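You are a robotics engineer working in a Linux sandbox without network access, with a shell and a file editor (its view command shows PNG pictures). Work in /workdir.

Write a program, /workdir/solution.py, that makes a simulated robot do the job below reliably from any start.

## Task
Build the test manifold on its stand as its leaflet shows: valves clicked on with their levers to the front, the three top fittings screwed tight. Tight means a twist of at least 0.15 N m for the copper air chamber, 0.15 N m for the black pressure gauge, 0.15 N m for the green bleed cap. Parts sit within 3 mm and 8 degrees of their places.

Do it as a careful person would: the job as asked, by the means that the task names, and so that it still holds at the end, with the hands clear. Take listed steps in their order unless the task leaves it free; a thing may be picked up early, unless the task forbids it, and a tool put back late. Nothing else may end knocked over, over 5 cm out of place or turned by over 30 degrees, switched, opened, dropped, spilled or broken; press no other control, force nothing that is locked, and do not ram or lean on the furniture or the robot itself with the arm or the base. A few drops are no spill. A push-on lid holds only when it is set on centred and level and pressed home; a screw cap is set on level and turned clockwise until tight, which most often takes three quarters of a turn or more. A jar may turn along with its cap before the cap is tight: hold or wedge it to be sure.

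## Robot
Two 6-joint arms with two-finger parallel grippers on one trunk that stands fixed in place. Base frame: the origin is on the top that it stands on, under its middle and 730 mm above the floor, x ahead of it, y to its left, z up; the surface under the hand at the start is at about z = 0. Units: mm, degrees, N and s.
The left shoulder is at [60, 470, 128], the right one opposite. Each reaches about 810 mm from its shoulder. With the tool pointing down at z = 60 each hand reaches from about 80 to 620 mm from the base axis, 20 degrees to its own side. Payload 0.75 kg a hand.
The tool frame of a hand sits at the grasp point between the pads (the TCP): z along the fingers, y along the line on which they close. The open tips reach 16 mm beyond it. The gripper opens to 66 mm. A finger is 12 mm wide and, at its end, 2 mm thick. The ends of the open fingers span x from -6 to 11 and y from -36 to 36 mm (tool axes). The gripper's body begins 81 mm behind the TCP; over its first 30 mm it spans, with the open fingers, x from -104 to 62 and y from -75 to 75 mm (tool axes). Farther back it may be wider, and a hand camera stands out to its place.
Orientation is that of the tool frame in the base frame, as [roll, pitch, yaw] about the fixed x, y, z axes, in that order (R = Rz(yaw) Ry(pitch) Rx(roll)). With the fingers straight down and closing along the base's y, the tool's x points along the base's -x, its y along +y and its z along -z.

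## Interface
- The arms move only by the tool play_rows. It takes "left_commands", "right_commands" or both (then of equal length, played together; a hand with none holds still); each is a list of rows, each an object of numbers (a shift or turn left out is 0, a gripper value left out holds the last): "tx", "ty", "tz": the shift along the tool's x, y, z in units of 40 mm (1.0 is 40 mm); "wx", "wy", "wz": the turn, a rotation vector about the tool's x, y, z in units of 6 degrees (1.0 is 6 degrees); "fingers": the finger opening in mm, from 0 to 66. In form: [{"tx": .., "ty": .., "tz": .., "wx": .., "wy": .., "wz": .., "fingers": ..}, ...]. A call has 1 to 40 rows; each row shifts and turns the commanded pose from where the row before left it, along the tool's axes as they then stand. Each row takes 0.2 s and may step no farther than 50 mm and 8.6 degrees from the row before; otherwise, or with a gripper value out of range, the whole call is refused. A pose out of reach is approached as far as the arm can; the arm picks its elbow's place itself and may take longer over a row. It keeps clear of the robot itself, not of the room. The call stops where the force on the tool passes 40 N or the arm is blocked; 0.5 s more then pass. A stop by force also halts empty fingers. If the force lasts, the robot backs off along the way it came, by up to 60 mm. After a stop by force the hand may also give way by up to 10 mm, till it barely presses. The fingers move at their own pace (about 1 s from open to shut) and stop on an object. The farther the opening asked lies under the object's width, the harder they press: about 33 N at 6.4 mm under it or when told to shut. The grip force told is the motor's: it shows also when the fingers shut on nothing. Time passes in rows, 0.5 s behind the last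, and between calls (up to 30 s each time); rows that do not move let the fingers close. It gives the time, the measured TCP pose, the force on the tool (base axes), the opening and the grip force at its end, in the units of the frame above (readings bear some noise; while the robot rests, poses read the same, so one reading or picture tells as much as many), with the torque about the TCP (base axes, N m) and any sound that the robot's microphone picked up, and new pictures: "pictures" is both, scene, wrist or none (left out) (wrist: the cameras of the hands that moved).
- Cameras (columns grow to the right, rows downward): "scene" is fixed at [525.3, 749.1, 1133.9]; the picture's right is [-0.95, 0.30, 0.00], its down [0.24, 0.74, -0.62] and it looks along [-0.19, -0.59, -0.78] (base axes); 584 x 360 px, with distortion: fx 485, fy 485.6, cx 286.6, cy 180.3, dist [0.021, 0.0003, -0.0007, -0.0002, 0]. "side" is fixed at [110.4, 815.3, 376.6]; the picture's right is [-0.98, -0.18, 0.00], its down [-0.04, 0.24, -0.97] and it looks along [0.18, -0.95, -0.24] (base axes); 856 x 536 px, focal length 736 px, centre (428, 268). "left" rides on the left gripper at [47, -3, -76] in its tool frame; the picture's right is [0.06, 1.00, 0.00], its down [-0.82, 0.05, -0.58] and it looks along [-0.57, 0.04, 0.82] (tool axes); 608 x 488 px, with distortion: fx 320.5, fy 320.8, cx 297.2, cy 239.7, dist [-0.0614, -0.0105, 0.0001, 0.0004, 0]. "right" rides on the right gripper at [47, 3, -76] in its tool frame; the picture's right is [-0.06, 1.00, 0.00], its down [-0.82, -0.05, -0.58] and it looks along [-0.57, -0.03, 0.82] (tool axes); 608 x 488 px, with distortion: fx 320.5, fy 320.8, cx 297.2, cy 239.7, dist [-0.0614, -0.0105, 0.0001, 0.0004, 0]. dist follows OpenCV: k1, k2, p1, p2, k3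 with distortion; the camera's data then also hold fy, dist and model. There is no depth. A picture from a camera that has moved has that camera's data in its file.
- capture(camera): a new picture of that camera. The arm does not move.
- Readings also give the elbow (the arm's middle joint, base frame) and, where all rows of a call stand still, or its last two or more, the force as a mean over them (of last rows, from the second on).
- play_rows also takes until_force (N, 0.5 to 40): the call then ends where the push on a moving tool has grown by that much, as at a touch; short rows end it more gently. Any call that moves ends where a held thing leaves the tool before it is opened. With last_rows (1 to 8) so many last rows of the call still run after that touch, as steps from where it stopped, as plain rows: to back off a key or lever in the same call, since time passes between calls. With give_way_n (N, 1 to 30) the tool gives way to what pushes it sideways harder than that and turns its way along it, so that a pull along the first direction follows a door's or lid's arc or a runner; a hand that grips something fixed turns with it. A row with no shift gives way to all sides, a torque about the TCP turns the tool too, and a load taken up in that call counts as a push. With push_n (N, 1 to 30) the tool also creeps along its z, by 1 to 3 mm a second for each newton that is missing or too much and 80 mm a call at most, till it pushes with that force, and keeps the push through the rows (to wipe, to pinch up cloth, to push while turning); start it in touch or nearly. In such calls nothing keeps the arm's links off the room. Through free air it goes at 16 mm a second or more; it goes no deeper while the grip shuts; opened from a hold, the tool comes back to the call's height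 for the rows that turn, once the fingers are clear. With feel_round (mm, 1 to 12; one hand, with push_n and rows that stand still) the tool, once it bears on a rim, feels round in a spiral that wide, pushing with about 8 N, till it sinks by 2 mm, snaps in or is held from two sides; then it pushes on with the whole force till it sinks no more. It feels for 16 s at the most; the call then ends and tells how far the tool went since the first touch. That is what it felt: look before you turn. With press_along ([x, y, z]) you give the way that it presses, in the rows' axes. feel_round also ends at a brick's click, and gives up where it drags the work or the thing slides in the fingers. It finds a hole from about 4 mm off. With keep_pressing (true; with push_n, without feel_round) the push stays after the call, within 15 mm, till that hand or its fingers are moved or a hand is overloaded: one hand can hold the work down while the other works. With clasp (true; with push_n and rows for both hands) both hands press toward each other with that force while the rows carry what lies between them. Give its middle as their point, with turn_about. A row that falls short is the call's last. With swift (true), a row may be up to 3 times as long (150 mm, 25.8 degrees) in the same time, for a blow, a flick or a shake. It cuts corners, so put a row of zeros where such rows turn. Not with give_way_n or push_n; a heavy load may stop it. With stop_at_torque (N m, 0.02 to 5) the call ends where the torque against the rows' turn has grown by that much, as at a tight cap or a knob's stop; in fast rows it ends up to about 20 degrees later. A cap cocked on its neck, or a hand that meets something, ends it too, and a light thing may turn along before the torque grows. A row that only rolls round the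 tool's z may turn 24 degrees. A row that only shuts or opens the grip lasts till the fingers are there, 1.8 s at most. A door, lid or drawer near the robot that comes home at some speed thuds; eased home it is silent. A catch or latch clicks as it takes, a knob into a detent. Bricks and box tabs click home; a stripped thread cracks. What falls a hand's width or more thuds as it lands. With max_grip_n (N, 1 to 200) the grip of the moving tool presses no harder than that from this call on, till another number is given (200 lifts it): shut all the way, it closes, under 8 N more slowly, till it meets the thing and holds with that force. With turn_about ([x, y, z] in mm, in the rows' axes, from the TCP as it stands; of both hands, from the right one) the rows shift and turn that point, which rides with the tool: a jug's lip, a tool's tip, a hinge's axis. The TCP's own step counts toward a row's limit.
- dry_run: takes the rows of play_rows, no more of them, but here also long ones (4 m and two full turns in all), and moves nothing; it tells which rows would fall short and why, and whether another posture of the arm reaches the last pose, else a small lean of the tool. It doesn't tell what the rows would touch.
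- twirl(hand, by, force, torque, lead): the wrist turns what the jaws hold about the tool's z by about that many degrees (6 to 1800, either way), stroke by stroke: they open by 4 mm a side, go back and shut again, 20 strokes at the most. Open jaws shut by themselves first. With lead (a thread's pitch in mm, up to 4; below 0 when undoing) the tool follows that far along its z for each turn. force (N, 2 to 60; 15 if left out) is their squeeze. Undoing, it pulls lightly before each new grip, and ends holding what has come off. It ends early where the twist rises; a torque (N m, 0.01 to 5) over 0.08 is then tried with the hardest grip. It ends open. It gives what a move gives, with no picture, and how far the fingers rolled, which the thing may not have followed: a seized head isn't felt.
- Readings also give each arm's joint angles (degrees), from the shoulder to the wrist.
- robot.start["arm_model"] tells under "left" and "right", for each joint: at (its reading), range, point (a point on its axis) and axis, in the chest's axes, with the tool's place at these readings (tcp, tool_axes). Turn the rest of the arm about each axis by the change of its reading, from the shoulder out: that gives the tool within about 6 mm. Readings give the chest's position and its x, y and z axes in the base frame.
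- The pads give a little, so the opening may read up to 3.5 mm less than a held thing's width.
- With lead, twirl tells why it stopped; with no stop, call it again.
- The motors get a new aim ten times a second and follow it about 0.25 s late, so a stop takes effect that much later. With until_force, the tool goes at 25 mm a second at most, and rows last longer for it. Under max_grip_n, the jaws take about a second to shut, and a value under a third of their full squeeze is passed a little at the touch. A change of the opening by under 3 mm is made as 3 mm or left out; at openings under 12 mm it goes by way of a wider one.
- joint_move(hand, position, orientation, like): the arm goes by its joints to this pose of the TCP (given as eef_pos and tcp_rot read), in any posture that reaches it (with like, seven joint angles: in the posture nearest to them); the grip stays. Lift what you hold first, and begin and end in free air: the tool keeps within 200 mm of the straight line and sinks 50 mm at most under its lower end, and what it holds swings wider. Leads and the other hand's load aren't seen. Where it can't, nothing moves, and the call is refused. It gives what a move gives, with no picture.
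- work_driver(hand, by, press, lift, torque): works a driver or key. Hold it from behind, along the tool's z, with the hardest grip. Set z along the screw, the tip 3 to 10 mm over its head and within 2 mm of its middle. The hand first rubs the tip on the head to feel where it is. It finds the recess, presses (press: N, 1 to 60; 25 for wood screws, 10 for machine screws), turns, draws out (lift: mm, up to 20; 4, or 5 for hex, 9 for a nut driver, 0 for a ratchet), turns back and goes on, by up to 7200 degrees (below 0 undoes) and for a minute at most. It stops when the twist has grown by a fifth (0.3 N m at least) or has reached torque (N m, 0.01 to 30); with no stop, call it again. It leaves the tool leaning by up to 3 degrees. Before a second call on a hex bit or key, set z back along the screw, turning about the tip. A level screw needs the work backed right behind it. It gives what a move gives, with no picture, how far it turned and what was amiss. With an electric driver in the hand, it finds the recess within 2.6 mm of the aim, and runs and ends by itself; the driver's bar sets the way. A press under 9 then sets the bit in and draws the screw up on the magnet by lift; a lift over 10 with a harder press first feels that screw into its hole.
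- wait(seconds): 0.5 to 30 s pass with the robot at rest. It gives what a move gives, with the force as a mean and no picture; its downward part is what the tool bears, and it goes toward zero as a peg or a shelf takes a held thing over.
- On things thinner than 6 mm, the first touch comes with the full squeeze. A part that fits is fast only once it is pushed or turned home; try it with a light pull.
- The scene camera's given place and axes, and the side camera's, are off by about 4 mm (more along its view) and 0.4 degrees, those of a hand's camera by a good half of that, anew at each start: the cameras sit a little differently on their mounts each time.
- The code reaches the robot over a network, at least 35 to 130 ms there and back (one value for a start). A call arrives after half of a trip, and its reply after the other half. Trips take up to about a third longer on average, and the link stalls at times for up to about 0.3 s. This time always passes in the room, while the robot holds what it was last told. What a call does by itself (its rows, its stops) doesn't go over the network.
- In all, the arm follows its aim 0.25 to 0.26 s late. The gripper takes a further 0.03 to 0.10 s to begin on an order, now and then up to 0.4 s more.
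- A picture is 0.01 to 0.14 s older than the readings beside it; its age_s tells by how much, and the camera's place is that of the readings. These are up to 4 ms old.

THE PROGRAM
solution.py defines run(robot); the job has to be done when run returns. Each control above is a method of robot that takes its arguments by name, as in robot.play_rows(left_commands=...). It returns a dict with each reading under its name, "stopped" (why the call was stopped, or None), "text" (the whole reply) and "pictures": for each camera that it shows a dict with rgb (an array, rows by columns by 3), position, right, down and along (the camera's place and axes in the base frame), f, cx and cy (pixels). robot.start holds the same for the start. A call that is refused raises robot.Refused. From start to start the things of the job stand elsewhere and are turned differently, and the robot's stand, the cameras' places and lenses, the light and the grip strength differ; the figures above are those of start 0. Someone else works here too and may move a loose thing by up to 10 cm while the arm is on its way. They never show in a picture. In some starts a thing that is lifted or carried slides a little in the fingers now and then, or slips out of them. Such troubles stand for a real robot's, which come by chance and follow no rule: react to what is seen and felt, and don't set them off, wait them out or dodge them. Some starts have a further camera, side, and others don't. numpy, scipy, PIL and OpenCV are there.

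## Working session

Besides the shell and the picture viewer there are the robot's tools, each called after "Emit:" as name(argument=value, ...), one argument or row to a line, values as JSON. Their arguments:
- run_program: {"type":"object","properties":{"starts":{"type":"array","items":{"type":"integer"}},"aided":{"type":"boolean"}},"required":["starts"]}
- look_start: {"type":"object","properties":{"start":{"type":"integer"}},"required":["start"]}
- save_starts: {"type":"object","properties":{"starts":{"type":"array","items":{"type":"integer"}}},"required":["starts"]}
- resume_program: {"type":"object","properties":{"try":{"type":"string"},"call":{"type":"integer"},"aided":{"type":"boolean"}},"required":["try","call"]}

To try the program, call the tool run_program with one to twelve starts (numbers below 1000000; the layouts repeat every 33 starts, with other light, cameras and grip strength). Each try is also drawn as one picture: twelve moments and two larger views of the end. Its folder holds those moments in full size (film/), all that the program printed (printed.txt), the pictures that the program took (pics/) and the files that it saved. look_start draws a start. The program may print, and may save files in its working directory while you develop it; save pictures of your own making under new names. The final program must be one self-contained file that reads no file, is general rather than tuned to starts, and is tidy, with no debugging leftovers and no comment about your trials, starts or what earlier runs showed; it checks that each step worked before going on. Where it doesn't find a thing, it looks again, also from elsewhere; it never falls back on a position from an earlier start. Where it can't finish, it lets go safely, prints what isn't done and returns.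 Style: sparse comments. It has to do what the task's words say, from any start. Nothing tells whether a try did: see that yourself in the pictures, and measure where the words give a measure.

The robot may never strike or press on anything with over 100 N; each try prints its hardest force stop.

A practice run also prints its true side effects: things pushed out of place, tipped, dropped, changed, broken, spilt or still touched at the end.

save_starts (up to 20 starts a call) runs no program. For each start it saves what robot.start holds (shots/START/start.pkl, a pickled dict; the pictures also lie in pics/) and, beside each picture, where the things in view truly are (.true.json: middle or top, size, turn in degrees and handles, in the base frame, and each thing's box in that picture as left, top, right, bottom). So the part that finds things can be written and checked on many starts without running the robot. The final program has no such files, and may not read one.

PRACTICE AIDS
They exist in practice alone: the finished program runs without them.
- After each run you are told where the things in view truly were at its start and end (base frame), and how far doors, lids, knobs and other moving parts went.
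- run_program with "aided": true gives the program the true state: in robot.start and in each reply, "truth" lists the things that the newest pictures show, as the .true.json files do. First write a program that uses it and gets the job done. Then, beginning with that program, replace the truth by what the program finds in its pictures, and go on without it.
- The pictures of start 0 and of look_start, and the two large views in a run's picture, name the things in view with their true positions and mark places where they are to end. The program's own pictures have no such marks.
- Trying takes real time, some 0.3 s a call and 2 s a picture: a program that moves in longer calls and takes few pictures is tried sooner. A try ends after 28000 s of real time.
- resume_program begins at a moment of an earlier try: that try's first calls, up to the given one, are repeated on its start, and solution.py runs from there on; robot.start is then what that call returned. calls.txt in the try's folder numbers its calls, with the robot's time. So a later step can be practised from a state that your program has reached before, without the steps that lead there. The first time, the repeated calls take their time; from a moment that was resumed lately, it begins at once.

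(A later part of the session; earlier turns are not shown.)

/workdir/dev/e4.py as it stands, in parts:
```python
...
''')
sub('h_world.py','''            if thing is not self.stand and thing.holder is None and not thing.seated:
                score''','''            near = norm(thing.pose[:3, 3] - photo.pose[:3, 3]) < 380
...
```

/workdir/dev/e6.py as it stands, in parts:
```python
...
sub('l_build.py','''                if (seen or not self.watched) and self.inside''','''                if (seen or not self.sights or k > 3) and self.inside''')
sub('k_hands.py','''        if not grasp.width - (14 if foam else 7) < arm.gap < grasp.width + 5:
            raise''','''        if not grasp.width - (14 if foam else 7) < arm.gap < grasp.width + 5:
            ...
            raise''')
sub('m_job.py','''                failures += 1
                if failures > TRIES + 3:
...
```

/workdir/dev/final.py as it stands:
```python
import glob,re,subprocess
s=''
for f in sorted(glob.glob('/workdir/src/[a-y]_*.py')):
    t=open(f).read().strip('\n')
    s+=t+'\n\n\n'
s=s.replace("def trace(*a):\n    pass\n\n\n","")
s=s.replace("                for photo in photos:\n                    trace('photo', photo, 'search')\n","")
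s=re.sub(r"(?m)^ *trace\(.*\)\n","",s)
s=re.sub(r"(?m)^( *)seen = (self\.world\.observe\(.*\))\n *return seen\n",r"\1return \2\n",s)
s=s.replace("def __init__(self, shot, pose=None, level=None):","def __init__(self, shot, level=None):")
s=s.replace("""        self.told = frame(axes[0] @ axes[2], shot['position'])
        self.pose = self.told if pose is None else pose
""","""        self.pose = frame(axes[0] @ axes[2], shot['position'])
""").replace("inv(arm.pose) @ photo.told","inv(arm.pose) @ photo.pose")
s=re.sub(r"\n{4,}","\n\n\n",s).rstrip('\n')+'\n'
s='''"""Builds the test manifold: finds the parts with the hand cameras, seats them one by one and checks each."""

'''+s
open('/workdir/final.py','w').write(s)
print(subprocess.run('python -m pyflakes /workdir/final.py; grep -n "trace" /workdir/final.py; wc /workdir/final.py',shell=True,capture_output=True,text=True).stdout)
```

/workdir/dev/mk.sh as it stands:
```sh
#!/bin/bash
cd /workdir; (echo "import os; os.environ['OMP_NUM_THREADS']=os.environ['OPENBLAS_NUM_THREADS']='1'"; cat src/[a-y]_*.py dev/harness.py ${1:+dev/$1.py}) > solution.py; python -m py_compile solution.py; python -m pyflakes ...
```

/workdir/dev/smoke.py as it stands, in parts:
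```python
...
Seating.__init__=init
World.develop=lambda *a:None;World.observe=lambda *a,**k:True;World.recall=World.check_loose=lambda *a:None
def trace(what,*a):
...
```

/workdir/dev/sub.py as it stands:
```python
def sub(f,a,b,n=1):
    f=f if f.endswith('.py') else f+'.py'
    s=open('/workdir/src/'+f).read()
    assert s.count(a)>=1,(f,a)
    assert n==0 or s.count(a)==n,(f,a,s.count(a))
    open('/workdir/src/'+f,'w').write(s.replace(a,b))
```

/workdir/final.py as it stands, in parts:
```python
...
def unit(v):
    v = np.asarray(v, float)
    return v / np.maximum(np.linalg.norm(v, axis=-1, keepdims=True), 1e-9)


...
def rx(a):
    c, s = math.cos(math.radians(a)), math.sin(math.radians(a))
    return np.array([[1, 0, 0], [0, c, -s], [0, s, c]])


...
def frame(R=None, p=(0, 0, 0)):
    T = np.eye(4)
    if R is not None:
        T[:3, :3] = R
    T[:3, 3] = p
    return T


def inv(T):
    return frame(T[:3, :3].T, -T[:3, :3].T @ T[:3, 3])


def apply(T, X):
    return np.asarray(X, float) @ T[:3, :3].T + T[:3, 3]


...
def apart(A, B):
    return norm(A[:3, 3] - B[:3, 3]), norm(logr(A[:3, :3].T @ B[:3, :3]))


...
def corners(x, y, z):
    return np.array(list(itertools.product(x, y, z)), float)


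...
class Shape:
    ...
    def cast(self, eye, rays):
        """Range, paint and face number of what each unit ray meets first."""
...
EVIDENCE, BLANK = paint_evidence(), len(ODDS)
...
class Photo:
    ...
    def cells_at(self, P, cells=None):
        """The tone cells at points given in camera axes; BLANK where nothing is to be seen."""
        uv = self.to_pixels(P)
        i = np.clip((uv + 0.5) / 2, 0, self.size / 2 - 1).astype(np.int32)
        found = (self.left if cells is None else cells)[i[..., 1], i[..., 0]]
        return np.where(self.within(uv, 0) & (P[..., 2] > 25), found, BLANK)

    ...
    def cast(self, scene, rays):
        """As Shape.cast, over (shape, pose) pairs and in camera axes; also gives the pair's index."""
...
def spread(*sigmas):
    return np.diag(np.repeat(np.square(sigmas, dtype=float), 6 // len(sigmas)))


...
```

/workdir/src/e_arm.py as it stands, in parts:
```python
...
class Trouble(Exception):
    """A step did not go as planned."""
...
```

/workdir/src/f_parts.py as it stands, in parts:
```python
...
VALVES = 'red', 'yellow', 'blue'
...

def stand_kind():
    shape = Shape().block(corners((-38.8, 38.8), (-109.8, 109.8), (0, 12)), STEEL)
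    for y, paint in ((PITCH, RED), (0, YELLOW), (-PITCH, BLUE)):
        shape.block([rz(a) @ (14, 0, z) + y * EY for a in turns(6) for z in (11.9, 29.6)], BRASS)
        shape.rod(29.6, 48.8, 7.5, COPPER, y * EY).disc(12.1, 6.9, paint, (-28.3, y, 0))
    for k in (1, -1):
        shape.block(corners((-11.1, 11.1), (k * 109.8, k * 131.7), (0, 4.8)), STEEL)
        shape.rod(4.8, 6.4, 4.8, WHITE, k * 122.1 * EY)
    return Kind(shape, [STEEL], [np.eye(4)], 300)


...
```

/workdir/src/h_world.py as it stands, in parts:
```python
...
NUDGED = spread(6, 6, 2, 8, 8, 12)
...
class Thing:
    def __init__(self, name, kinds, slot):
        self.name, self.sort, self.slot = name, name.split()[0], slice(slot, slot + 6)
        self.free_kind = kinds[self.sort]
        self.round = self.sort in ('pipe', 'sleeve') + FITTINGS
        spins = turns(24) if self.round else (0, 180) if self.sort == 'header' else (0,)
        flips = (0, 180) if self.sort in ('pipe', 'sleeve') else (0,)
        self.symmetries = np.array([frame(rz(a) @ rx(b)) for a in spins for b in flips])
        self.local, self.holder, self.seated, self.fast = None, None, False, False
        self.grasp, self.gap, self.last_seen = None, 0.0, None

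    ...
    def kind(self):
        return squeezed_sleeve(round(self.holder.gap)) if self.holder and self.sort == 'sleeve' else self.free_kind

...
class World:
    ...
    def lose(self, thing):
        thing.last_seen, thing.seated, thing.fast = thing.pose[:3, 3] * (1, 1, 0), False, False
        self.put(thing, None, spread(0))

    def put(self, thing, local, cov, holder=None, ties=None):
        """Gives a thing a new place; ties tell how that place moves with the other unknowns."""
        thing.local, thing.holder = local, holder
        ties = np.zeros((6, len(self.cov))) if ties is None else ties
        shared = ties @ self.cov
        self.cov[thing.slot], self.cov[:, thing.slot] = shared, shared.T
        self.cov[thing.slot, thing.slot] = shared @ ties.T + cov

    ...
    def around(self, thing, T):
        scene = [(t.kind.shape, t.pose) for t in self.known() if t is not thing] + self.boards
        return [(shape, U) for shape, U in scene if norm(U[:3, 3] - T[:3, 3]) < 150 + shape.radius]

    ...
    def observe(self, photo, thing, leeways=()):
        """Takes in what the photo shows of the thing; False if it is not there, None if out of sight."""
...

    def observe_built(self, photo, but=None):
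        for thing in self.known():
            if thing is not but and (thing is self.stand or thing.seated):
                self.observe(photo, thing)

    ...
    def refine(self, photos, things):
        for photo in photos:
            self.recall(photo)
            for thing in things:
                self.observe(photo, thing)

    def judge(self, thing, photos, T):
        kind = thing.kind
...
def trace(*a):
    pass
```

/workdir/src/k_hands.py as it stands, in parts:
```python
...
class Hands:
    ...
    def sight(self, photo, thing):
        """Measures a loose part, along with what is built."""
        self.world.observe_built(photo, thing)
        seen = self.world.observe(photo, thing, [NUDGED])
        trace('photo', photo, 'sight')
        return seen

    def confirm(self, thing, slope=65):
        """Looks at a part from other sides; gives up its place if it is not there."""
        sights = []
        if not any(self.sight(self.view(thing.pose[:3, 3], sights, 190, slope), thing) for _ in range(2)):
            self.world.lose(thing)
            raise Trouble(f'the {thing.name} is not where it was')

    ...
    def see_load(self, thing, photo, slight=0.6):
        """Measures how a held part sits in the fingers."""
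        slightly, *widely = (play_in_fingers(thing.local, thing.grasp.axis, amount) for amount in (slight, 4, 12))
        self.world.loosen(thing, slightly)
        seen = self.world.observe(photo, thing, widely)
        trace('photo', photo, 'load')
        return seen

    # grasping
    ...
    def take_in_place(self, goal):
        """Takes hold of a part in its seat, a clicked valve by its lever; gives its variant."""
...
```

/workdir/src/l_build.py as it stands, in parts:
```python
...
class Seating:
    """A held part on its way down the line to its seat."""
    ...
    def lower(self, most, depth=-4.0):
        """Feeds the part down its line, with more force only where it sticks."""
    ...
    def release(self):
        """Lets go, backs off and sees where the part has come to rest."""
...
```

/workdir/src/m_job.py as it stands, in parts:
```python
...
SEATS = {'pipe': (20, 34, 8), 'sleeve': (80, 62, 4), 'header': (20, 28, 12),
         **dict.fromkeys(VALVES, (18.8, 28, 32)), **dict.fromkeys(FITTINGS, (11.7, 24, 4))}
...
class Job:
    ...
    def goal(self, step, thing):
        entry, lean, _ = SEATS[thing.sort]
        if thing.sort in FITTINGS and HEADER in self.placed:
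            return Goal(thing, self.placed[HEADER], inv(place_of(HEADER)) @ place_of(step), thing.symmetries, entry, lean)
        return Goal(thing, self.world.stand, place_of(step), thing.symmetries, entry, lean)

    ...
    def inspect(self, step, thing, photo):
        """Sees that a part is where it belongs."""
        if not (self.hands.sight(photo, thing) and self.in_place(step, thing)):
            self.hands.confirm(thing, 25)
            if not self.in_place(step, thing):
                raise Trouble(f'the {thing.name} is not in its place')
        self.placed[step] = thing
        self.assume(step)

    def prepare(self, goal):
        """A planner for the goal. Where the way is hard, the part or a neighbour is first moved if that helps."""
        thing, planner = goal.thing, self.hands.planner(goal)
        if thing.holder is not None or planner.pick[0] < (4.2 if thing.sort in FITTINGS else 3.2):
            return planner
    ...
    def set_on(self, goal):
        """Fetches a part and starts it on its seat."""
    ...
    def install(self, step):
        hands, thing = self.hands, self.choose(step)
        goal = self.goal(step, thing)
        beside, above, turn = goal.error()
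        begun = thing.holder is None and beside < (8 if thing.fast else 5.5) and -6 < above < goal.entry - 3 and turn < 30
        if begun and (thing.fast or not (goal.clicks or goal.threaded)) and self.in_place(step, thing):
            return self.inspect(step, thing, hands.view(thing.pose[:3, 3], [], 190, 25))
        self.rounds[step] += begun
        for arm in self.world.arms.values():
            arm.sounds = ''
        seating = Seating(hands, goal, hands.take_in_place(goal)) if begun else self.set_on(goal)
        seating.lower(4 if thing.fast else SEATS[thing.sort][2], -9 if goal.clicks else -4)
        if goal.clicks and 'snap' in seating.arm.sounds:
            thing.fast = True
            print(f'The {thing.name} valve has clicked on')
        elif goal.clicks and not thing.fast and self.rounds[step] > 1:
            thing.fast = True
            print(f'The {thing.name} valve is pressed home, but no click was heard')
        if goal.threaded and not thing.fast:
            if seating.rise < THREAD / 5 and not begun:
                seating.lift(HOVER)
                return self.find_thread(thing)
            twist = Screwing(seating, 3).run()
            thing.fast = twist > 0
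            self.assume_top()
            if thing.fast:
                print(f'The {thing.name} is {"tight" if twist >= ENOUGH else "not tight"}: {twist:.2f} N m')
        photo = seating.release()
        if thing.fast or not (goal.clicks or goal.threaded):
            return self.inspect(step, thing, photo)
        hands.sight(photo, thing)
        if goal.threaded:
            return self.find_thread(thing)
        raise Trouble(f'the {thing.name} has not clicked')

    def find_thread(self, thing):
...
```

View /workdir/v/m.png

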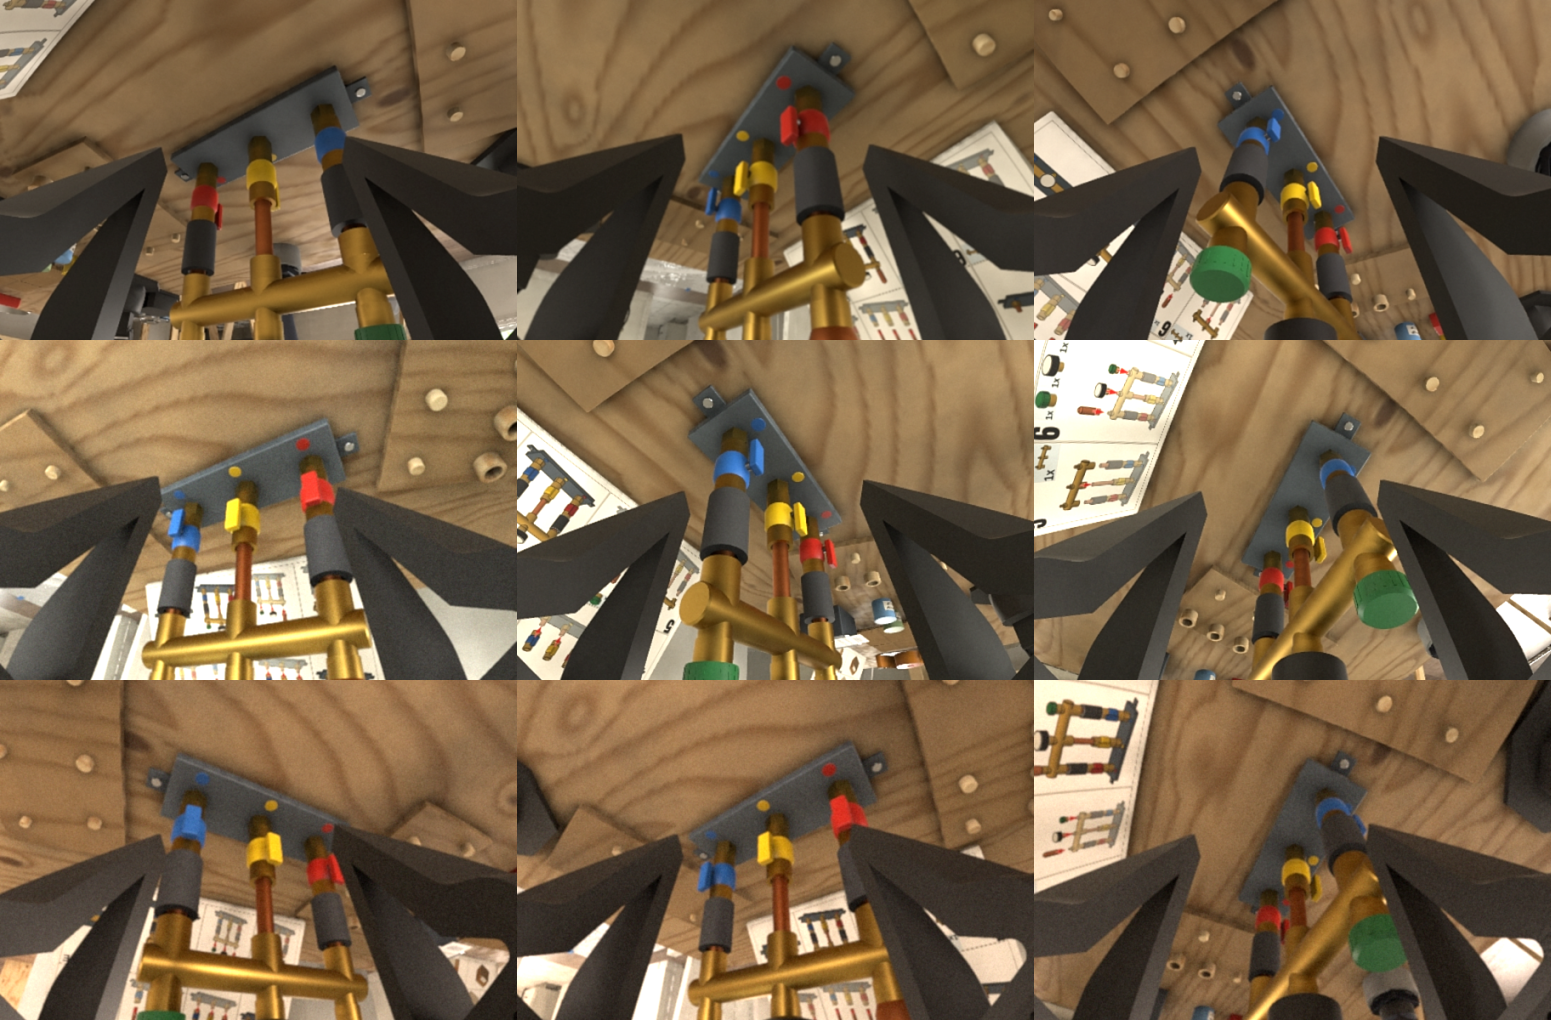

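```bash
cd /workdir/dev; export OMP_NUM_THREADS=1 OPENBLAS_NUM_THREADS=1; python - <<'E'
from sub import sub
sub('f_parts.py','''def stand_kind():''','''LEVER_ENDS = corners((23, 27), (-3.5, 0, 3.5), (-23, -19, -15, 15, 19, 23))


def stand_kind():''')
sub('h_world.py',"self.grasp, self.gap, self.last_seen = None, 0.0, None","self.grasp, self.gap, self.last_seen, self.right_way_up = None, 0.0, None, 0.0")
sub('h_world.py',"""        self.put(thing, None, spread(0))
""","""        thing.right_way_up = 0.0
        self.put(thing, None, spread(0))
""")
sub('h_world.py','''    def observe_built(self''','''    def turn_over(self, photo, thing):
        """Only its lever tells a valve's ends apart. True if it is now taken to be the other way up."""
        if thing.sort not in VALVES or thing.fast:
            return False
        P, key = apply(inv(photo.pose) @ thing.pose, LEVER_ENDS), thing.kind.keys[0]
        scene = photo.screens + self.around(thing, thing.pose)
        this, other = (photo.cast(scene + [(thing.kind.shape, thing.pose @ frame(rx(a)))], unit(P))[1] == key for a in (0, 180))
        thing.right_way_up += np.mean(EVIDENCE[photo.cells_at(P, photo.map), key] * (1.0 * this - other))
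        trace('lever', thing.name, np.mean(EVIDENCE[photo.cells_at(P, photo.map), key] * (1.0 * this - other)), np.mean(this != other), thing.right_way_up)
        if thing.right_way_up > -0.3:
            thing.right_way_up = min(thing.right_way_up, 1.0)
            return False
        thing.local, thing.right_way_up = thing.local @ frame(rx(180)), 0.3
        return True

    def observe_built(self''')
sub('h_world.py','''            for thing in things:
                self.observe(photo, thing)
''','''            for thing in things:
                if self.observe(photo, thing):
                    self.turn_over(photo, thing)
''')
sub('k_hands.py','''        self.world.observe_built(photo, thing)
        seen = self.world.observe(photo, thing, [NUDGED])
        trace('photo', photo, 'sight')
        return seen
''','''        self.world.observe_built(photo, thing)
        return self.measure(photo, thing, [NUDGED])

    def measure(self, photo, thing, leeways):
        seen = self.world.observe(photo, thing, leeways)
        trace('photo', photo, 'load' if thing.holder else 'sight')
        if seen and self.world.turn_over(photo, thing):
            raise Trouble(f'the {thing.name} valve is the other way up')
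        return seen
''')
sub('k_hands.py','''        seen = self.world.observe(photo, thing, widely)
        trace('photo', photo, 'load')
        return seen
''','''        return self.measure(photo, thing, widely)
''')
sub('m_job.py','''        for arm in self.world.arms.values():
            arm.sounds = ''
        seating = Seating(hands, goal, hands.take_in_place(goal)) if begun else self.set_on(goal)
        seating.lower(4 if thing.fast else SEATS[thing.sort][2], -9 if goal.clicks else -4)
        if goal.clicks and 'snap' in seating.arm.sounds:
            thing.fast = True
            print(f'The {thing.name} valve has clicked on')
        elif goal.clicks and not thing.fast and self.rounds[step] > 1:
            thing.fast = True
            print(f'The {thing.name} valve is pressed home, but no click was heard')
''','''        try:
            seating = Seating(hands, goal, hands.take_in_place(goal)) if begun else self.set_on(goal)
            seating.lower(4 if thing.fast else SEATS[thing.sort][2], -9 if goal.clicks else -4)
        finally:
            self.note_click(goal)
''')
sub('m_job.py','''        photo = seating.release()
        if thing.fast or''','''        photo = seating.release()
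        self.note_click(goal)
        if thing.fast or''')
sub('m_job.py','''        raise Trouble(f'the {thing.name} has not clicked')
''','''        hands.confirm(thing, 25)
        raise Trouble(f'the {thing.name} has not clicked')

    def note_click(self, goal):
        for arm in self.world.arms.values():
            if goal.clicks and 'snap' in arm.sounds and goal.thing.local is not None:
                goal.thing.fast = True
                print(f'The {goal.thing.name} valve has clicked on')
            arm.sounds = ''
''')
E
cat > valves.py <<'E'

_ltd=Job.left_to_do
Job.left_to_do=lambda s:[k for k in _ltd(s) if k[0] in VALVES]
Job.make_room=lambda s:None
Job.offset=lambda s,k:0
E
python smoke.py "/workdir/runs/03?_start30/ck_survey*" 2>&1 | tail -3; grep -n "error\|valve\|blue" ../runs/034_start45/log.txt | grep -i "error" | head -20
```

```text
    P, key = apply(inv(photo.pose) @ thing.pose, LEVER_ENDS), thing.kind.keys[0]
                       ^^^^^^^^^^
AttributeError: 'NoneType' object has no attribute 'pose'
42:  error red 0.14 0.53 0.28
85:  error yellow 0.38 1.85 0.76
128:  error blue 0.77 1.06 0.61
160:  error pipe 1 0.89 1.88 0.63
198:  error pipe 2 0.55 0.18 1.0
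236:  error pipe 3 0.8 2.03 0.47
274:  error sleeve 1 0.79 -0.32 0.22
311:  error sleeve 2 0.02 0.45 0.21
317:  error red 0.27 -0.22 0.64
318:  error yellow 0.53 -0.13 0.31
319:  error blue 0.63 0.04 1.2
320:  error pipe 1 0.33 -0.07 0.23
321:  error pipe 2 0.79 -0.05 0.28
322:  error pipe 3 0.75 0.05 0.32
323:  error sleeve 1 0.43 -0.18 0.26
324:  error sleeve 2 0.14 -0.02 0.21
371:  error header 2.34 1.36 2.35
378:  error red 0.21 -0.21 0.75
379:  error yellow 0.44 -0.14 0.27
380:  error blue 0.51 0.02 1.03
```

```bash
cd /workdir/dev; export OMP_NUM_THREADS=1 OPENBLAS_NUM_THREADS=1; sed -i 's/World.recall=World.check_loose=/World.recall=World.turn_over=World.check_loose=/' smoke.py; python smoke.py "/workdir/runs/03?_start30/ck_survey*" 2>&1 | grep -v "^onward\|^pick\|TROUBLE" | tr '\n' ';'; bash mk.sh valves; cat check.py >/dev/null
```

```text
The red valve has clicked on;Mishap: the red is not in its place;The red valve has clicked on;The red valve has clicked on;The yellow valve has clicked on;Mishap: the yellow is not in its place;The yellow valve has clicked on;The yellow valve has clicked on;The blue valve has clicked on;Mishap: the blue is not in its place;The blue valve has clicked on;The blue valve has clicked on;Mishap: the pipe 1 is not in its place;Mishap: the pipe 2 is not in its place;Mishap: the pipe 3 is not in its place;Mishap: the sleeve 2 is not in its place;no thread cap ;The cap finds no thread;The cap is tight: 0.28 N m;The gauge is tight: 0.28 N m;The chamber is tight: 0.28 N m;left [] [757];
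```

Emit:
run_program(
  starts=[117,120,115,119],
  aided=true,
)

```text
start 117: the program ran to its end; ended at 711 s after 375 calls; force stops 1, the hardest at 41 N; side effects: none; picture: runs/040_start117/film.png
truly, at the start (base frame, mm): copper pipe middle [423.0, 151.0, 62.0], turned -101.0 degrees; copper pipe middle [368.0, 161.0, 62.0], turned -101.0 degrees; copper pipe middle [313.0, 171.0, 62.0], turned -101.0 degrees; foam pipe sleeve middle [183.0, -82.0, 27.0], turned 142.0 degrees; foam pipe sleeve middle [214.0, -130.0, 16.0], turned 82.0 degrees; brass header middle [352.0, -321.0, 44.0], turned -101.0 degrees; red shut-off valve middle [296.0, 90.0, 26.0], turned -71.0 degrees; yellow shut-off valve middle [143.0, 131.0, 17.0], turned 171.0 degrees; blue shut-off valve middle [447.0, 53.0, 21.0], turned -29.0 degrees; copper air chamber middle [440.0, -238.0, 14.0], turned 70.0 degrees; black pressure gauge middle [444.0, -396.0, 31.0], turned -109.0 degrees; green bleed cap middle [462.0, -149.0, 14.0], turned -157.0 degrees; pipe peg board middle [303.0, 133.0, 15.0], turned -101.0 degrees; fittings peg board middle [313.0, -392.0, 11.0], turned -92.0 degrees; leaflet middle [609.0, -168.0, 133.0], turned -90.0 degrees; owners label middle [420.0, 335.0, 75.0], turned -90.0 degrees
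truly, at the end (base frame, mm): copper pipe middle [423.0, 151.0, 62.0], turned -101.0 degrees; copper pipe middle [368.0, 161.0, 62.0], turned -101.0 degrees; copper pipe middle [313.0, 171.0, 62.0], turned -101.0 degrees; foam pipe sleeve middle [183.0, -82.0, 27.0], turned 142.0 degrees; foam pipe sleeve middle [214.0, -130.0, 16.0], turned 82.0 degrees; brass header middle [352.0, -321.0, 44.0], turned -101.0 degrees; red shut-off valve middle [304.0, -60.0, 65.0], turned -90.0 degrees; yellow shut-off valve middle [304.0, -140.0, 65.0], turned -90.0 degrees; blue shut-off valve middle [304.0, -220.0, 65.0], turned -91.0 degrees; copper air chamber middle [440.0, -238.0, 14.0], turned 70.0 degrees; black pressure gauge middle [444.0, -396.0, 31.0], turned -109.0 degrees; green bleed cap middle [462.0, -149.0, 14.0], turned -157.0 degrees; red key box middle [210.0, 325.0, 15.0], turned -87.0 degrees; blue touch-up pot middle [305.0, 325.0, 24.0], turned -90.0 degrees; yellow knob box middle [210.0, 415.0, 18.0], turned -87.0 degrees; green touch-up pot middle [305.0, 415.0, 24.0], turned -90.0 degrees
The red valve has clicked on
The yellow valve has clicked on
Mishap: the blue has not clicked
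Mishap: the right arm was stopped: stopped in row 3 (right hand): the force on the tool passed its limit at 41 N (the readings are from after the stop); the commanded pose is now the measured one
Mishap: the blue valve is the other way up
The blue valve has clicked on
Mishap: the blue is not in its place

start 120: the program ran to its end; ended at 480 s after 233 calls; force stops 0; side effects: none; picture: runs/040_start120/film.png
truly, at the start (base frame, mm): copper pipe middle [440.0, 168.0, 62.0], turned -106.0 degrees; copper pipe middle [386.0, 183.0, 62.0], turned -106.0 degrees; copper pipe middle [332.0, 199.0, 62.0], turned -106.0 degrees; foam pipe sleeve middle [577.0, 160.0, 27.0], turned 65.0 degrees; foam pipe sleeve middle [160.0, -109.0, 27.0], turned -162.0 degrees; brass header middle [300.0, -449.0, 39.0], turned 105.0 degrees; red shut-off valve middle [282.0, 131.0, 26.0], turned -144.0 degrees; yellow shut-off valve middle [148.0, 168.0, 19.0], turned -132.0 degrees; blue shut-off valve middle [458.0, 87.0, 22.0], turned -34.0 degrees; copper air chamber middle [273.0, -229.0, 14.0], turned 71.0 degrees; black pressure gauge middle [432.0, -98.0, 25.0], turned -94.0 degrees; green bleed cap middle [470.0, -182.0, 14.0], turned 56.0 degrees; pipe peg board middle [318.0, 161.0, 15.0], turned -106.0 degrees; blue touch-up pot middle [355.0, 375.0, 24.0], turned -90.0 degrees; red key box middle [260.0, 375.0, 15.0], turned -87.0 degrees; fittings peg board middle [305.0, -329.0, 11.0], turned -98.0 degrees
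truly, at the end (base frame, mm): copper pipe middle [440.0, 168.0, 62.0], turned -106.0 degrees; copper pipe middle [386.0, 183.0, 62.0], turned -106.0 degrees; copper pipe middle [332.0, 199.0, 62.0], turned -106.0 degrees; foam pipe sleeve middle [577.0, 160.0, 27.0], turned 65.0 degrees; foam pipe sleeve middle [160.0, -109.0, 27.0], turned -162.0 degrees; brass header middle [300.0, -449.0, 39.0], turned 105.0 degrees; red shut-off valve middle [354.0, -9.0, 66.0], turned -91.0 degrees; yellow shut-off valve middle [353.0, -90.0, 65.0], turned -90.0 degrees; blue shut-off valve middle [354.0, -170.0, 65.0], turned -91.0 degrees; copper air chamber middle [273.0, -229.0, 14.0], turned 71.0 degrees; black pressure gauge middle [432.0, -98.0, 25.0], turned -94.0 degrees; green bleed cap middle [470.0, -182.0, 14.0], turned 56.0 degrees; red key box middle [260.0, 375.0, 15.0], turned -87.0 degrees; blue touch-up pot middle [355.0, 375.0, 24.0], turned -90.0 degrees; yellow knob box middle [260.0, 465.0, 18.0], turned -87.0 degrees; fittings peg board middle [305.0, -329.0, 11.0], turned -98.0 degrees
The red valve has clicked on
Mishap: the yellow slipped out
Mishap: the yellow has slid in the fingers
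The yellow valve has clicked on
The blue valve has clicked on

start 115: the program ran to its end; ended at 506 s after 248 calls; force stops 0; side effects: none; picture: runs/040_start115/film.png
truly, at the start (base frame, mm): copper pipe middle [513.0, 189.0, 62.0], turned -101.0 degrees; copper pipe middle [458.0, 199.0, 62.0], turned -101.0 degrees; copper pipe middle [403.0, 210.0, 62.0], turned -101.0 degrees; foam pipe sleeve middle [173.0, -68.0, 27.0], turned 168.0 degrees; foam pipe sleeve middle [172.0, -6.0, 27.0], turned 97.0 degrees; brass header middle [161.0, -264.0, 32.0], turned 109.0 degrees; red shut-off valve middle [342.0, 110.0, 25.0], turned -103.0 degrees; yellow shut-off valve middle [285.0, 148.0, 47.0], turned -101.0 degrees; blue shut-off valve middle [529.0, 107.0, 22.0], turned -17.0 degrees; copper air chamber middle [487.0, -195.0, 14.0], turned 176.0 degrees; black pressure gauge middle [328.0, -121.0, 31.0], turned -178.0 degrees; green bleed cap middle [219.0, -443.0, 14.0], turned 156.0 degrees; pipe peg board middle [393.0, 171.0, 15.0], turned -101.0 degrees; fittings peg board middle [370.0, -325.0, 11.0], turned -90.0 degrees; blue touch-up pot middle [355.0, 375.0, 24.0], turned -90.0 degrees; owners label middle [470.0, 385.0, 75.0], turned -90.0 degrees
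truly, at the end (base frame, mm): copper pipe middle [513.0, 189.0, 62.0], turned -101.0 degrees; copper pipe middle [458.0, 200.0, 62.0], turned -101.0 degrees; copper pipe middle [403.0, 211.0, 62.0], turned -101.0 degrees; foam pipe sleeve middle [173.0, -68.0, 27.0], turned 168.0 degrees; foam pipe sleeve middle [172.0, -6.0, 27.0], turned 97.0 degrees; brass header middle [161.0, -264.0, 32.0], turned 109.0 degrees; red shut-off valve middle [354.0, -10.0, 65.0], turned -91.0 degrees; yellow shut-off valve middle [353.0, -90.0, 65.0], turned -90.0 degrees; blue shut-off valve middle [354.0, -170.0, 66.0], turned -90.0 degrees; copper air chamber middle [487.0, -195.0, 14.0], turned 176.0 degrees; black pressure gauge middle [395.0, -484.0, 19.0], turned 124.0 degrees; green bleed cap middle [219.0, -443.0, 14.0], turned 156.0 degrees; red key box middle [260.0, 375.0, 15.0], turned -87.0 degrees; blue touch-up pot middle [355.0, 375.0, 24.0], turned -90.0 degrees; yellow knob box middle [260.0, 465.0, 18.0], turned -87.0 degrees; green touch-up pot middle [355.0, 465.0, 24.0], turned -90.0 degrees
The red valve has clicked on
The yellow valve has clicked on
Mishap: the blue valve is the other way up
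The blue valve has clicked on

start 119: the program ran to its end; ended at 442 s after 228 calls; force stops 0; side effects: none; picture: runs/040_start119/film.png
truly, at the start (base frame, mm): copper pipe middle [481.0, 196.0, 62.0], turned -89.0 degrees; copper pipe middle [425.0, 195.0, 62.0], turned -89.0 degrees; copper pipe middle [369.0, 194.0, 62.0], turned -89.0 degrees; foam pipe sleeve middle [173.0, 104.0, 27.0], turned 127.0 degrees; foam pipe sleeve middle [302.0, -37.0, 27.0], turned -89.0 degrees; brass header middle [472.0, -460.0, 32.0], turned -8.0 degrees; red shut-off valve middle [449.0, 107.0, 26.0], turned -40.0 degrees; yellow shut-off valve middle [330.0, 106.0, 26.0], turned -68.0 degrees; blue shut-off valve middle [527.0, 123.0, 20.0], turned 0.0 degrees; copper air chamber middle [172.0, -224.0, 14.0], turned -134.0 degrees; black pressure gauge middle [165.0, -132.0, 19.0], turned -24.0 degrees; green bleed cap middle [411.0, -275.0, 26.0], turned 37.0 degrees; pipe peg board middle [366.0, 154.0, 15.0], turned -89.0 degrees; owners label middle [470.0, 385.0, 75.0], turned -90.0 degrees; blue touch-up pot middle [355.0, 375.0, 24.0], turned -90.0 degrees; red key box middle [260.0, 375.0, 15.0], turned -87.0 degrees
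truly, at the end (base frame, mm): copper pipe middle [481.0, 196.0, 62.0], turned -89.0 degrees; copper pipe middle [425.0, 195.0, 62.0], turned -89.0 degrees; copper pipe middle [369.0, 195.0, 62.0], turned -89.0 degrees; foam pipe sleeve middle [173.0, 104.0, 27.0], turned 127.0 degrees; foam pipe sleeve middle [302.0, -37.0, 27.0], turned -89.0 degrees; brass header middle [472.0, -460.0, 32.0], turned -8.0 degrees; red shut-off valve middle [354.0, -10.0, 65.0], turned -91.0 degrees; yellow shut-off valve middle [354.0, -90.0, 66.0], turned -91.0 degrees; blue shut-off valve middle [354.0, -170.0, 65.0], turned -90.0 degrees; copper air chamber middle [172.0, -224.0, 14.0], turned -134.0 degrees; black pressure gauge middle [165.0, -132.0, 19.0], turned -24.0 degrees; green bleed cap middle [411.0, -275.0, 26.0], turned 37.0 degrees; red key box middle [260.0, 375.0, 15.0], turned -87.0 degrees; blue touch-up pot middle [355.0, 375.0, 24.0], turned -90.0 degrees; yellow knob box middle [260.0, 465.0, 18.0], turned -87.0 degrees; green touch-up pot middle [355.0, 465.0, 24.0], turned -90.0 degrees
The red valve has clicked on
The yellow valve has clicked on
The blue valve has clicked on
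```

```bash
cd /workdir/runs; for d in $(ls -dt *_start* | head -4); do echo "== $d"; grep -E "^(TROUBLE|CRASH|STOPPED|END|checkpoint s)|lever" $d/log.txt | sed 's/  lever //; s/checkpoint \(s[a-z0-9]*\).*/[\1]/' | cut -c1-90 | tr '\n' '|'; echo; done
```

```text
== 040_start117
red 0.92 0.92 0.92|blue 0.31 0.53 0.31|red 0.17 0.31 1.08|yellow 0.94 0.94 0.94|blue 0.39 0.39 0.69|red 0.92 0.92 1.92|yellow 0.66 0.67 1.61|blue 0.61 0.83 1.31|blue 0.03 0.03 1.03|red 0.75 0.75 1.75|yellow 1.0 1.0 2.0|blue 0.06 0.06 1.06|red 0.66 0.75 1.66|yellow 1.0 1.0 2.0|blue 0.14 0.14 1.14|red 0.39 0.5 1.39|blue 0.0 0.06 1.0|red 0.56 0.56 1.56|yellow 0.97 0.97 1.97|blue 0.0 0.0 1.0|red 0.53 0.53 1.53|yellow 0.97 0.97 1.97|blue 0.0 0.0 1.0|red 0.52 0.64 1.52|[survey]|red 0.28 0.56 1.28|red 0.26 0.28 1.26|red 0.24 0.31 1.24|red 0.92 0.92 1.92|red 0.94 0.94 1.94|red 0.2 0.56 1.2|red 0.36 0.89 1.36|red 0.36 0.89 1.36|red 0.3 0.36 1.3|red 0.3 0.36 1.3|red 0.97 0.97 1.97|red 0.36 0.36 1.36|red 0.34 0.36 1.34|red 0.33 0.36 1.33|[step1]|yellow 1.0 1.0 2.0|yellow 0.06 0.25 1.06|yellow 0.11 0.25 1.11|yellow 0.08 0.08 1.08|yellow 0.17 0.17 1.17|yellow 1.0 1.0 2.0|yellow 0.34 0.36 1.34|yellow 0.27 0.36 1.27|yellow 0.24 0.33 1.24|[step2]|blue 0.0 0.0 1.0|blue 0.0 0.0 1.0|blue 0.0 0.0 1.0|blue -0.03 0.08 0.97|blue 0.03 0.08 1.0|blue 0.0 0.0 1.0|blue -0.07 0.19 0.93|blue -0.08 0.22 0.85|blue -0.14 0.22 0.71|blue -0.11 0.17 0.6|blue -0.33 0.33 0.26|TROUBLE Trouble('the blue has not clicked') call 226 ['install']|blue -0.28 0.28 -0.01|TROUBLE Trouble('the right arm was stopped: stopped in row 3 (right hand): the force on th|blue -0.06 0.06 -0.07|blue -0.06 0.06 -0.13|blue -0.06 0.06 -0.18|blue -0.28 0.28 -0.46|TROUBLE Trouble('the blue valve is the other way up') call 278 ['install', 'sight', 'measu|blue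 0.06 0.06 0.36|blue 0.03 0.19 0.38|blue 0.04 0.19 0.43|blue 0.08 0.08 0.51|blue 0.08 0.08 0.59|blue 0.0 0.0 0.59|blue 0.05 0.08 0.64|blue -0.05 0.08 0.59|blue 0.0 0.0 0.59|blue 0.11 0.11 0.7|blue 0.0 0.0 0.7|blue 0.22 0.22 0.92|blue 0.22 0.22 1.15|blue 0.22 0.22 1.22|TROUBLE Trouble('the blue is not in its place') call 359 ['install', 'inspect']|[step3]|END [] calls 375 real 833 cpu 103|
== 040_start115
red 1.0 1.0 1.0|yellow 0.06 0.83 0.06|blue 0.0 0.0 0.0|red 1.0 1.0 2.0|yellow 0.98 1.0 1.04|blue 0.11 0.17 0.11|blue -0.36 0.56 -0.25|red 0.99 1.0 1.99|yellow 0.03 0.11 1.03|blue 0.0 0.0 -0.25|red 0.91 0.94 1.91|yellow 0.38 0.5 1.38|blue -0.03 0.03 -0.27|red -0.07 0.22 0.93|yellow 0.31 0.33 1.31|red 0.08 0.25 1.01|yellow 0.35 0.5 1.35|blue 0.0 0.0 -0.27|blue 0.0 0.0 -0.27|red 0.33 0.36 1.33|yellow 0.16 0.22 1.16|blue 0.0 0.0 -0.27|[survey]|red 0.95 1.0 1.95|red 0.56 0.81 1.56|red 0.75 0.78 1.75|red 0.08 0.08 1.08|red 0.19 0.19 1.19|red 1.0 1.0 2.0|red 0.35 0.36 1.35|red 0.27 0.36 1.27|red 0.25 0.36 1.25|[step1]|yellow 0.0 0.0 1.0|yellow 0.31 0.31 1.31|yellow 0.25 0.25 1.25|yellow 0.25 0.25 1.25|[step2]|blue 0.0 0.0 -0.27|blue 0.0 0.0 -0.27|blue 0.0 0.0 -0.27|blue 0.03 0.08 -0.25|blue 0.06 0.19 -0.18|blue 0.0 0.0 -0.18|blue -0.01 0.22 -0.2|blue -0.04 0.22 -0.23|blue 0.06 0.22 -0.18|blue 0.08 0.08 -0.1|blue -0.33 0.44 -0.43|TROUBLE Trouble('the blue valve is the other way up') call 196 ['install', 'confirm', '<ge|blue 0.36 0.36 0.66|blue 0.0 0.0 0.66|blue 0.0 0.0 0.66|blue 0.33 0.33 0.99|blue 0.33 0.33 1.33|blue 0.11 0.22 1.11|blue 0.28 0.28 1.28|blue 0.28 0.28 1.28|blue 0.28 0.28 1.28|[step3]|END [] calls 248 real 594 cpu 77|
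== 040_start120
red 0.64 1.0 0.64|blue 0.39 0.39 0.39|yellow 1.0 1.0 1.0|blue 0.26 0.28 0.64|red 0.83 0.86 1.47|yellow 0.58 0.67 1.58|blue 0.78 0.78 1.42|blue 0.0 0.0 1.0|red 1.0 1.0 2.0|yellow 1.0 1.0 2.0|blue 0.0 0.0 1.0|red 1.0 1.0 2.0|yellow 1.0 1.0 2.0|blue 0.0 0.0 1.0|red 0.86 0.97 1.86|blue 0.0 0.0 1.0|red 0.76 1.0 1.76|yellow 0.57 0.89 1.57|blue 0.0 0.0 1.0|blue 0.0 0.0 1.0|red 0.43 1.0 1.43|[survey]|red 0.99 1.0 1.99|red 0.64 0.83 1.64|red 0.64 0.81 1.64|red 0.08 0.08 1.08|red 0.11 0.11 1.11|red 0.96 1.0 1.96|red 0.39 0.42 1.39|red 0.16 0.42 1.16|red 0.22 0.39 1.22|[step1]|yellow 0.94 1.0 1.94|yellow 0.67 0.67 1.67|TROUBLE Trouble('the yellow slipped out') call 111 ['install', 'set_on', 'fetch', 'hand_ov|yellow 0.0 0.0 0.0|yellow 0.0 0.0 0.0|yellow 0.12 0.75 0.12|yellow -0.17 0.17 -0.05|yellow -0.14 0.17 -0.2|yellow 0.33 0.33 0.14|TROUBLE Trouble('the yellow has slid in the fingers') call 138 ['install', 'set_on', 'fetc|yellow 0.62 0.81 0.76|yellow 0.38 0.81 1.14|yellow 0.08 0.08 1.08|yellow 0.11 0.11 1.11|yellow 0.81 1.0 1.81|yellow 0.22 0.22 1.22|yellow 0.22 0.22 1.22|yellow 0.14 0.25 1.14|[step2]|blue 0.69 0.69 1.69|blue 0.28 0.31 1.28|blue 0.28 0.31 1.28|blue 0.08 0.08 1.08|blue 0.19 0.19 1.19|blue 0.39 0.39 1.39|blue 0.22 0.22 1.22|blue 0.2 0.36 1.2|blue 0.19 0.36 1.19|[step3]|END [] calls 233 real 573 cpu 79|
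== 040_start119
red 0.0 0.0 0.0|yellow 1.0 1.0 1.0|red 0.52 0.56 0.52|red 0.55 0.61 1.07|yellow 1.0 1.0 2.0|blue -0.06 0.17 -0.06|blue 0.42 0.42 0.36|red 0.42 0.53 1.42|red 0.4 0.53 1.4|yellow 1.0 1.0 2.0|blue 0.0 0.0 0.36|red 0.04 0.17 1.04|yellow 0.77 0.94 1.77|blue 0.0 0.0 0.36|red 0.19 0.25 1.19|yellow 0.79 0.81 1.79|red 0.53 0.64 1.53|yellow 1.0 1.0 2.0|blue 0.0 0.0 0.36|red 0.47 0.47 1.47|blue 0.33 0.33 0.69|yellow 0.83 0.97 1.83|blue 0.0 0.0 0.69|[survey]|red 0.47 0.53 1.47|red 0.44 0.47 1.44|red 0.47 0.5 1.47|red 0.78 0.78 1.78|red 0.64 0.75 1.64|red 0.25 0.42 1.25|red 0.44 0.67 1.44|red 0.44 0.67 1.44|red 0.08 0.08 1.08|red 0.11 0.11 1.11|red 0.94 0.94 1.94|red 0.19 0.19 1.19|red 0.17 0.22 1.17|red 0.25 0.31 1.25|[step1]|yellow 0.99 1.0 1.99|yellow 0.78 0.81 1.78|yellow 0.81 0.81 1.81|yellow 0.08 0.08 1.08|yellow 0.19 0.19 1.19|yellow 0.91 1.0 1.91|yellow 0.35 0.36 1.35|yellow 0.24 0.36 1.24|yellow 0.28 0.33 1.28|[step2]|blue 0.69 0.69 1.38|blue 0.25 0.28 1.25|blue 0.25 0.28 1.25|blue 0.17 0.17 1.17|blue 0.17 0.17 1.17|blue 0.89 0.89 1.89|blue 0.19 0.19 1.19|blue 0.11 0.28 1.11|blue 0.19 0.19 1.19|[step3]|END [] calls 228 real 562 cpu 92|
```

```bash
cd /workdir; cd runs; awk '/checkpoint step2/,/has not clicked/' 040_start117/log.txt | grep -v "push\|lever\|reply\|peck" | cut -c1-200 | head -40; grep "best blue" 040_start117/log.txt 040_start115/log.txt
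```

```text
checkpoint step2 168 338.9 real 456 cpu 80
  pick blue 1.11 left (13.3, -25, -105, 0, 1)
  photo 26 sight call 171 blue 0.81/146/1.2
  grip blue 26.6 24.6 30.1
  photo 27 load call 181 blue 0.68/111/1.0
    vs blue [-1.6  0.4 -3.1] 
  onward 1.09 (13.3, 25, 0, 0, 14) [ -5.01  -1.12 -24.4 ] [0.93 0.24 0.28]
  photo 28 load call 183 blue 0.65/110/0.7
    vs blue [ 5.4 -1.1 -2.8] 
  photo 29 load call 185 blue 0.72/122/1.8
    vs blue [ 4.6 -2.3 -1.8] 
  photo 30 load call 188 blue 0.76/127/0.5
    vs blue [ 4.3 -2.7 -1.6] 
  grip blue 26.6 25.8 29.1
  photo 31 load call 195 blue 0.73/139/0.6
    vs blue [ 5.2 -2.7 -2.8] 
  photo 32 load call 196 blue 0.78/108/1.1
    vs blue [ 5.2 -3.2 -2.7] 
  onward 0.0 None [-0.71 -0.27 33.63] [-0.    0.01 -1.  ]
checkpoint hover 198 411.9 real 535 cpu 88
  photo 33 load call 201 stand 0.83/211/1.8 blue* 0.88/106/1.8
    vs blue [0.1 0.4 0.1] yaw 176 tilt 180
  photo 34 load call 209 stand 0.68/157/0.8 red 0.79/97/1.1 yellow 0.93/129/2.1 blue 0.87/99/0.2
    vs blue [-0.7 -0.   0.7] yaw 176 tilt 180
  entered 7.68 [-0.46  0.05]
  photo 35 sight call 224 stand 0.77/193/1.3 red 0.92/142/0.8 yellow 0.93/155/1.3 blue 0.83/122/1.6
  photo 36 sight call 226 stand 0.67/227/1.3 red 0.95/102/0.7 yellow 0.93/156/1.5 blue 0.75/137/0.8
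TROUBLE Trouble('the blue has not clicked') call 226 ['install']
040_start117/log.txt:  best blue 0.85/0.56 [444.27  51.39  23.45] [ 0.76  0.54 -0.37]
040_start115/log.txt:  best blue 0.93/0.62 [522.07 108.99  26.39] [0.28 0.96 0.01]
```

```bash
cd /workdir; ls; wc -l src/*; ls runs | tail -20
```

```text
__pycache__
dev
final.py
final_v1.py
final_v2.py
pics
runs
shots
solution.py
src
src_bak5
src_bak6
src_bak7
src_bak8
src_bak9
start0
v
   157 src/a_geom.py
   167 src/b_shapes.py
    67 src/c_paint.py
   144 src/d_photo.py
   164 src/e_arm.py
   166 src/f_parts.py
   135 src/g_fit.py
   105 src/g_map.py
   350 src/h_world.py
   102 src/i_room.py
   283 src/j_plan.py
   274 src/k_hands.py
   222 src/l_build.py
   362 src/m_job.py
  2698 total
035_start108
035_start109
035_start110
035_start111
039_start113
039_start114
039_start115
039_start116
039_start117
039_start118
039_start119
039_start120
039_start122
039_start46
039_start500
039_start517
040_start115
040_start117
040_start119
040_start120
```

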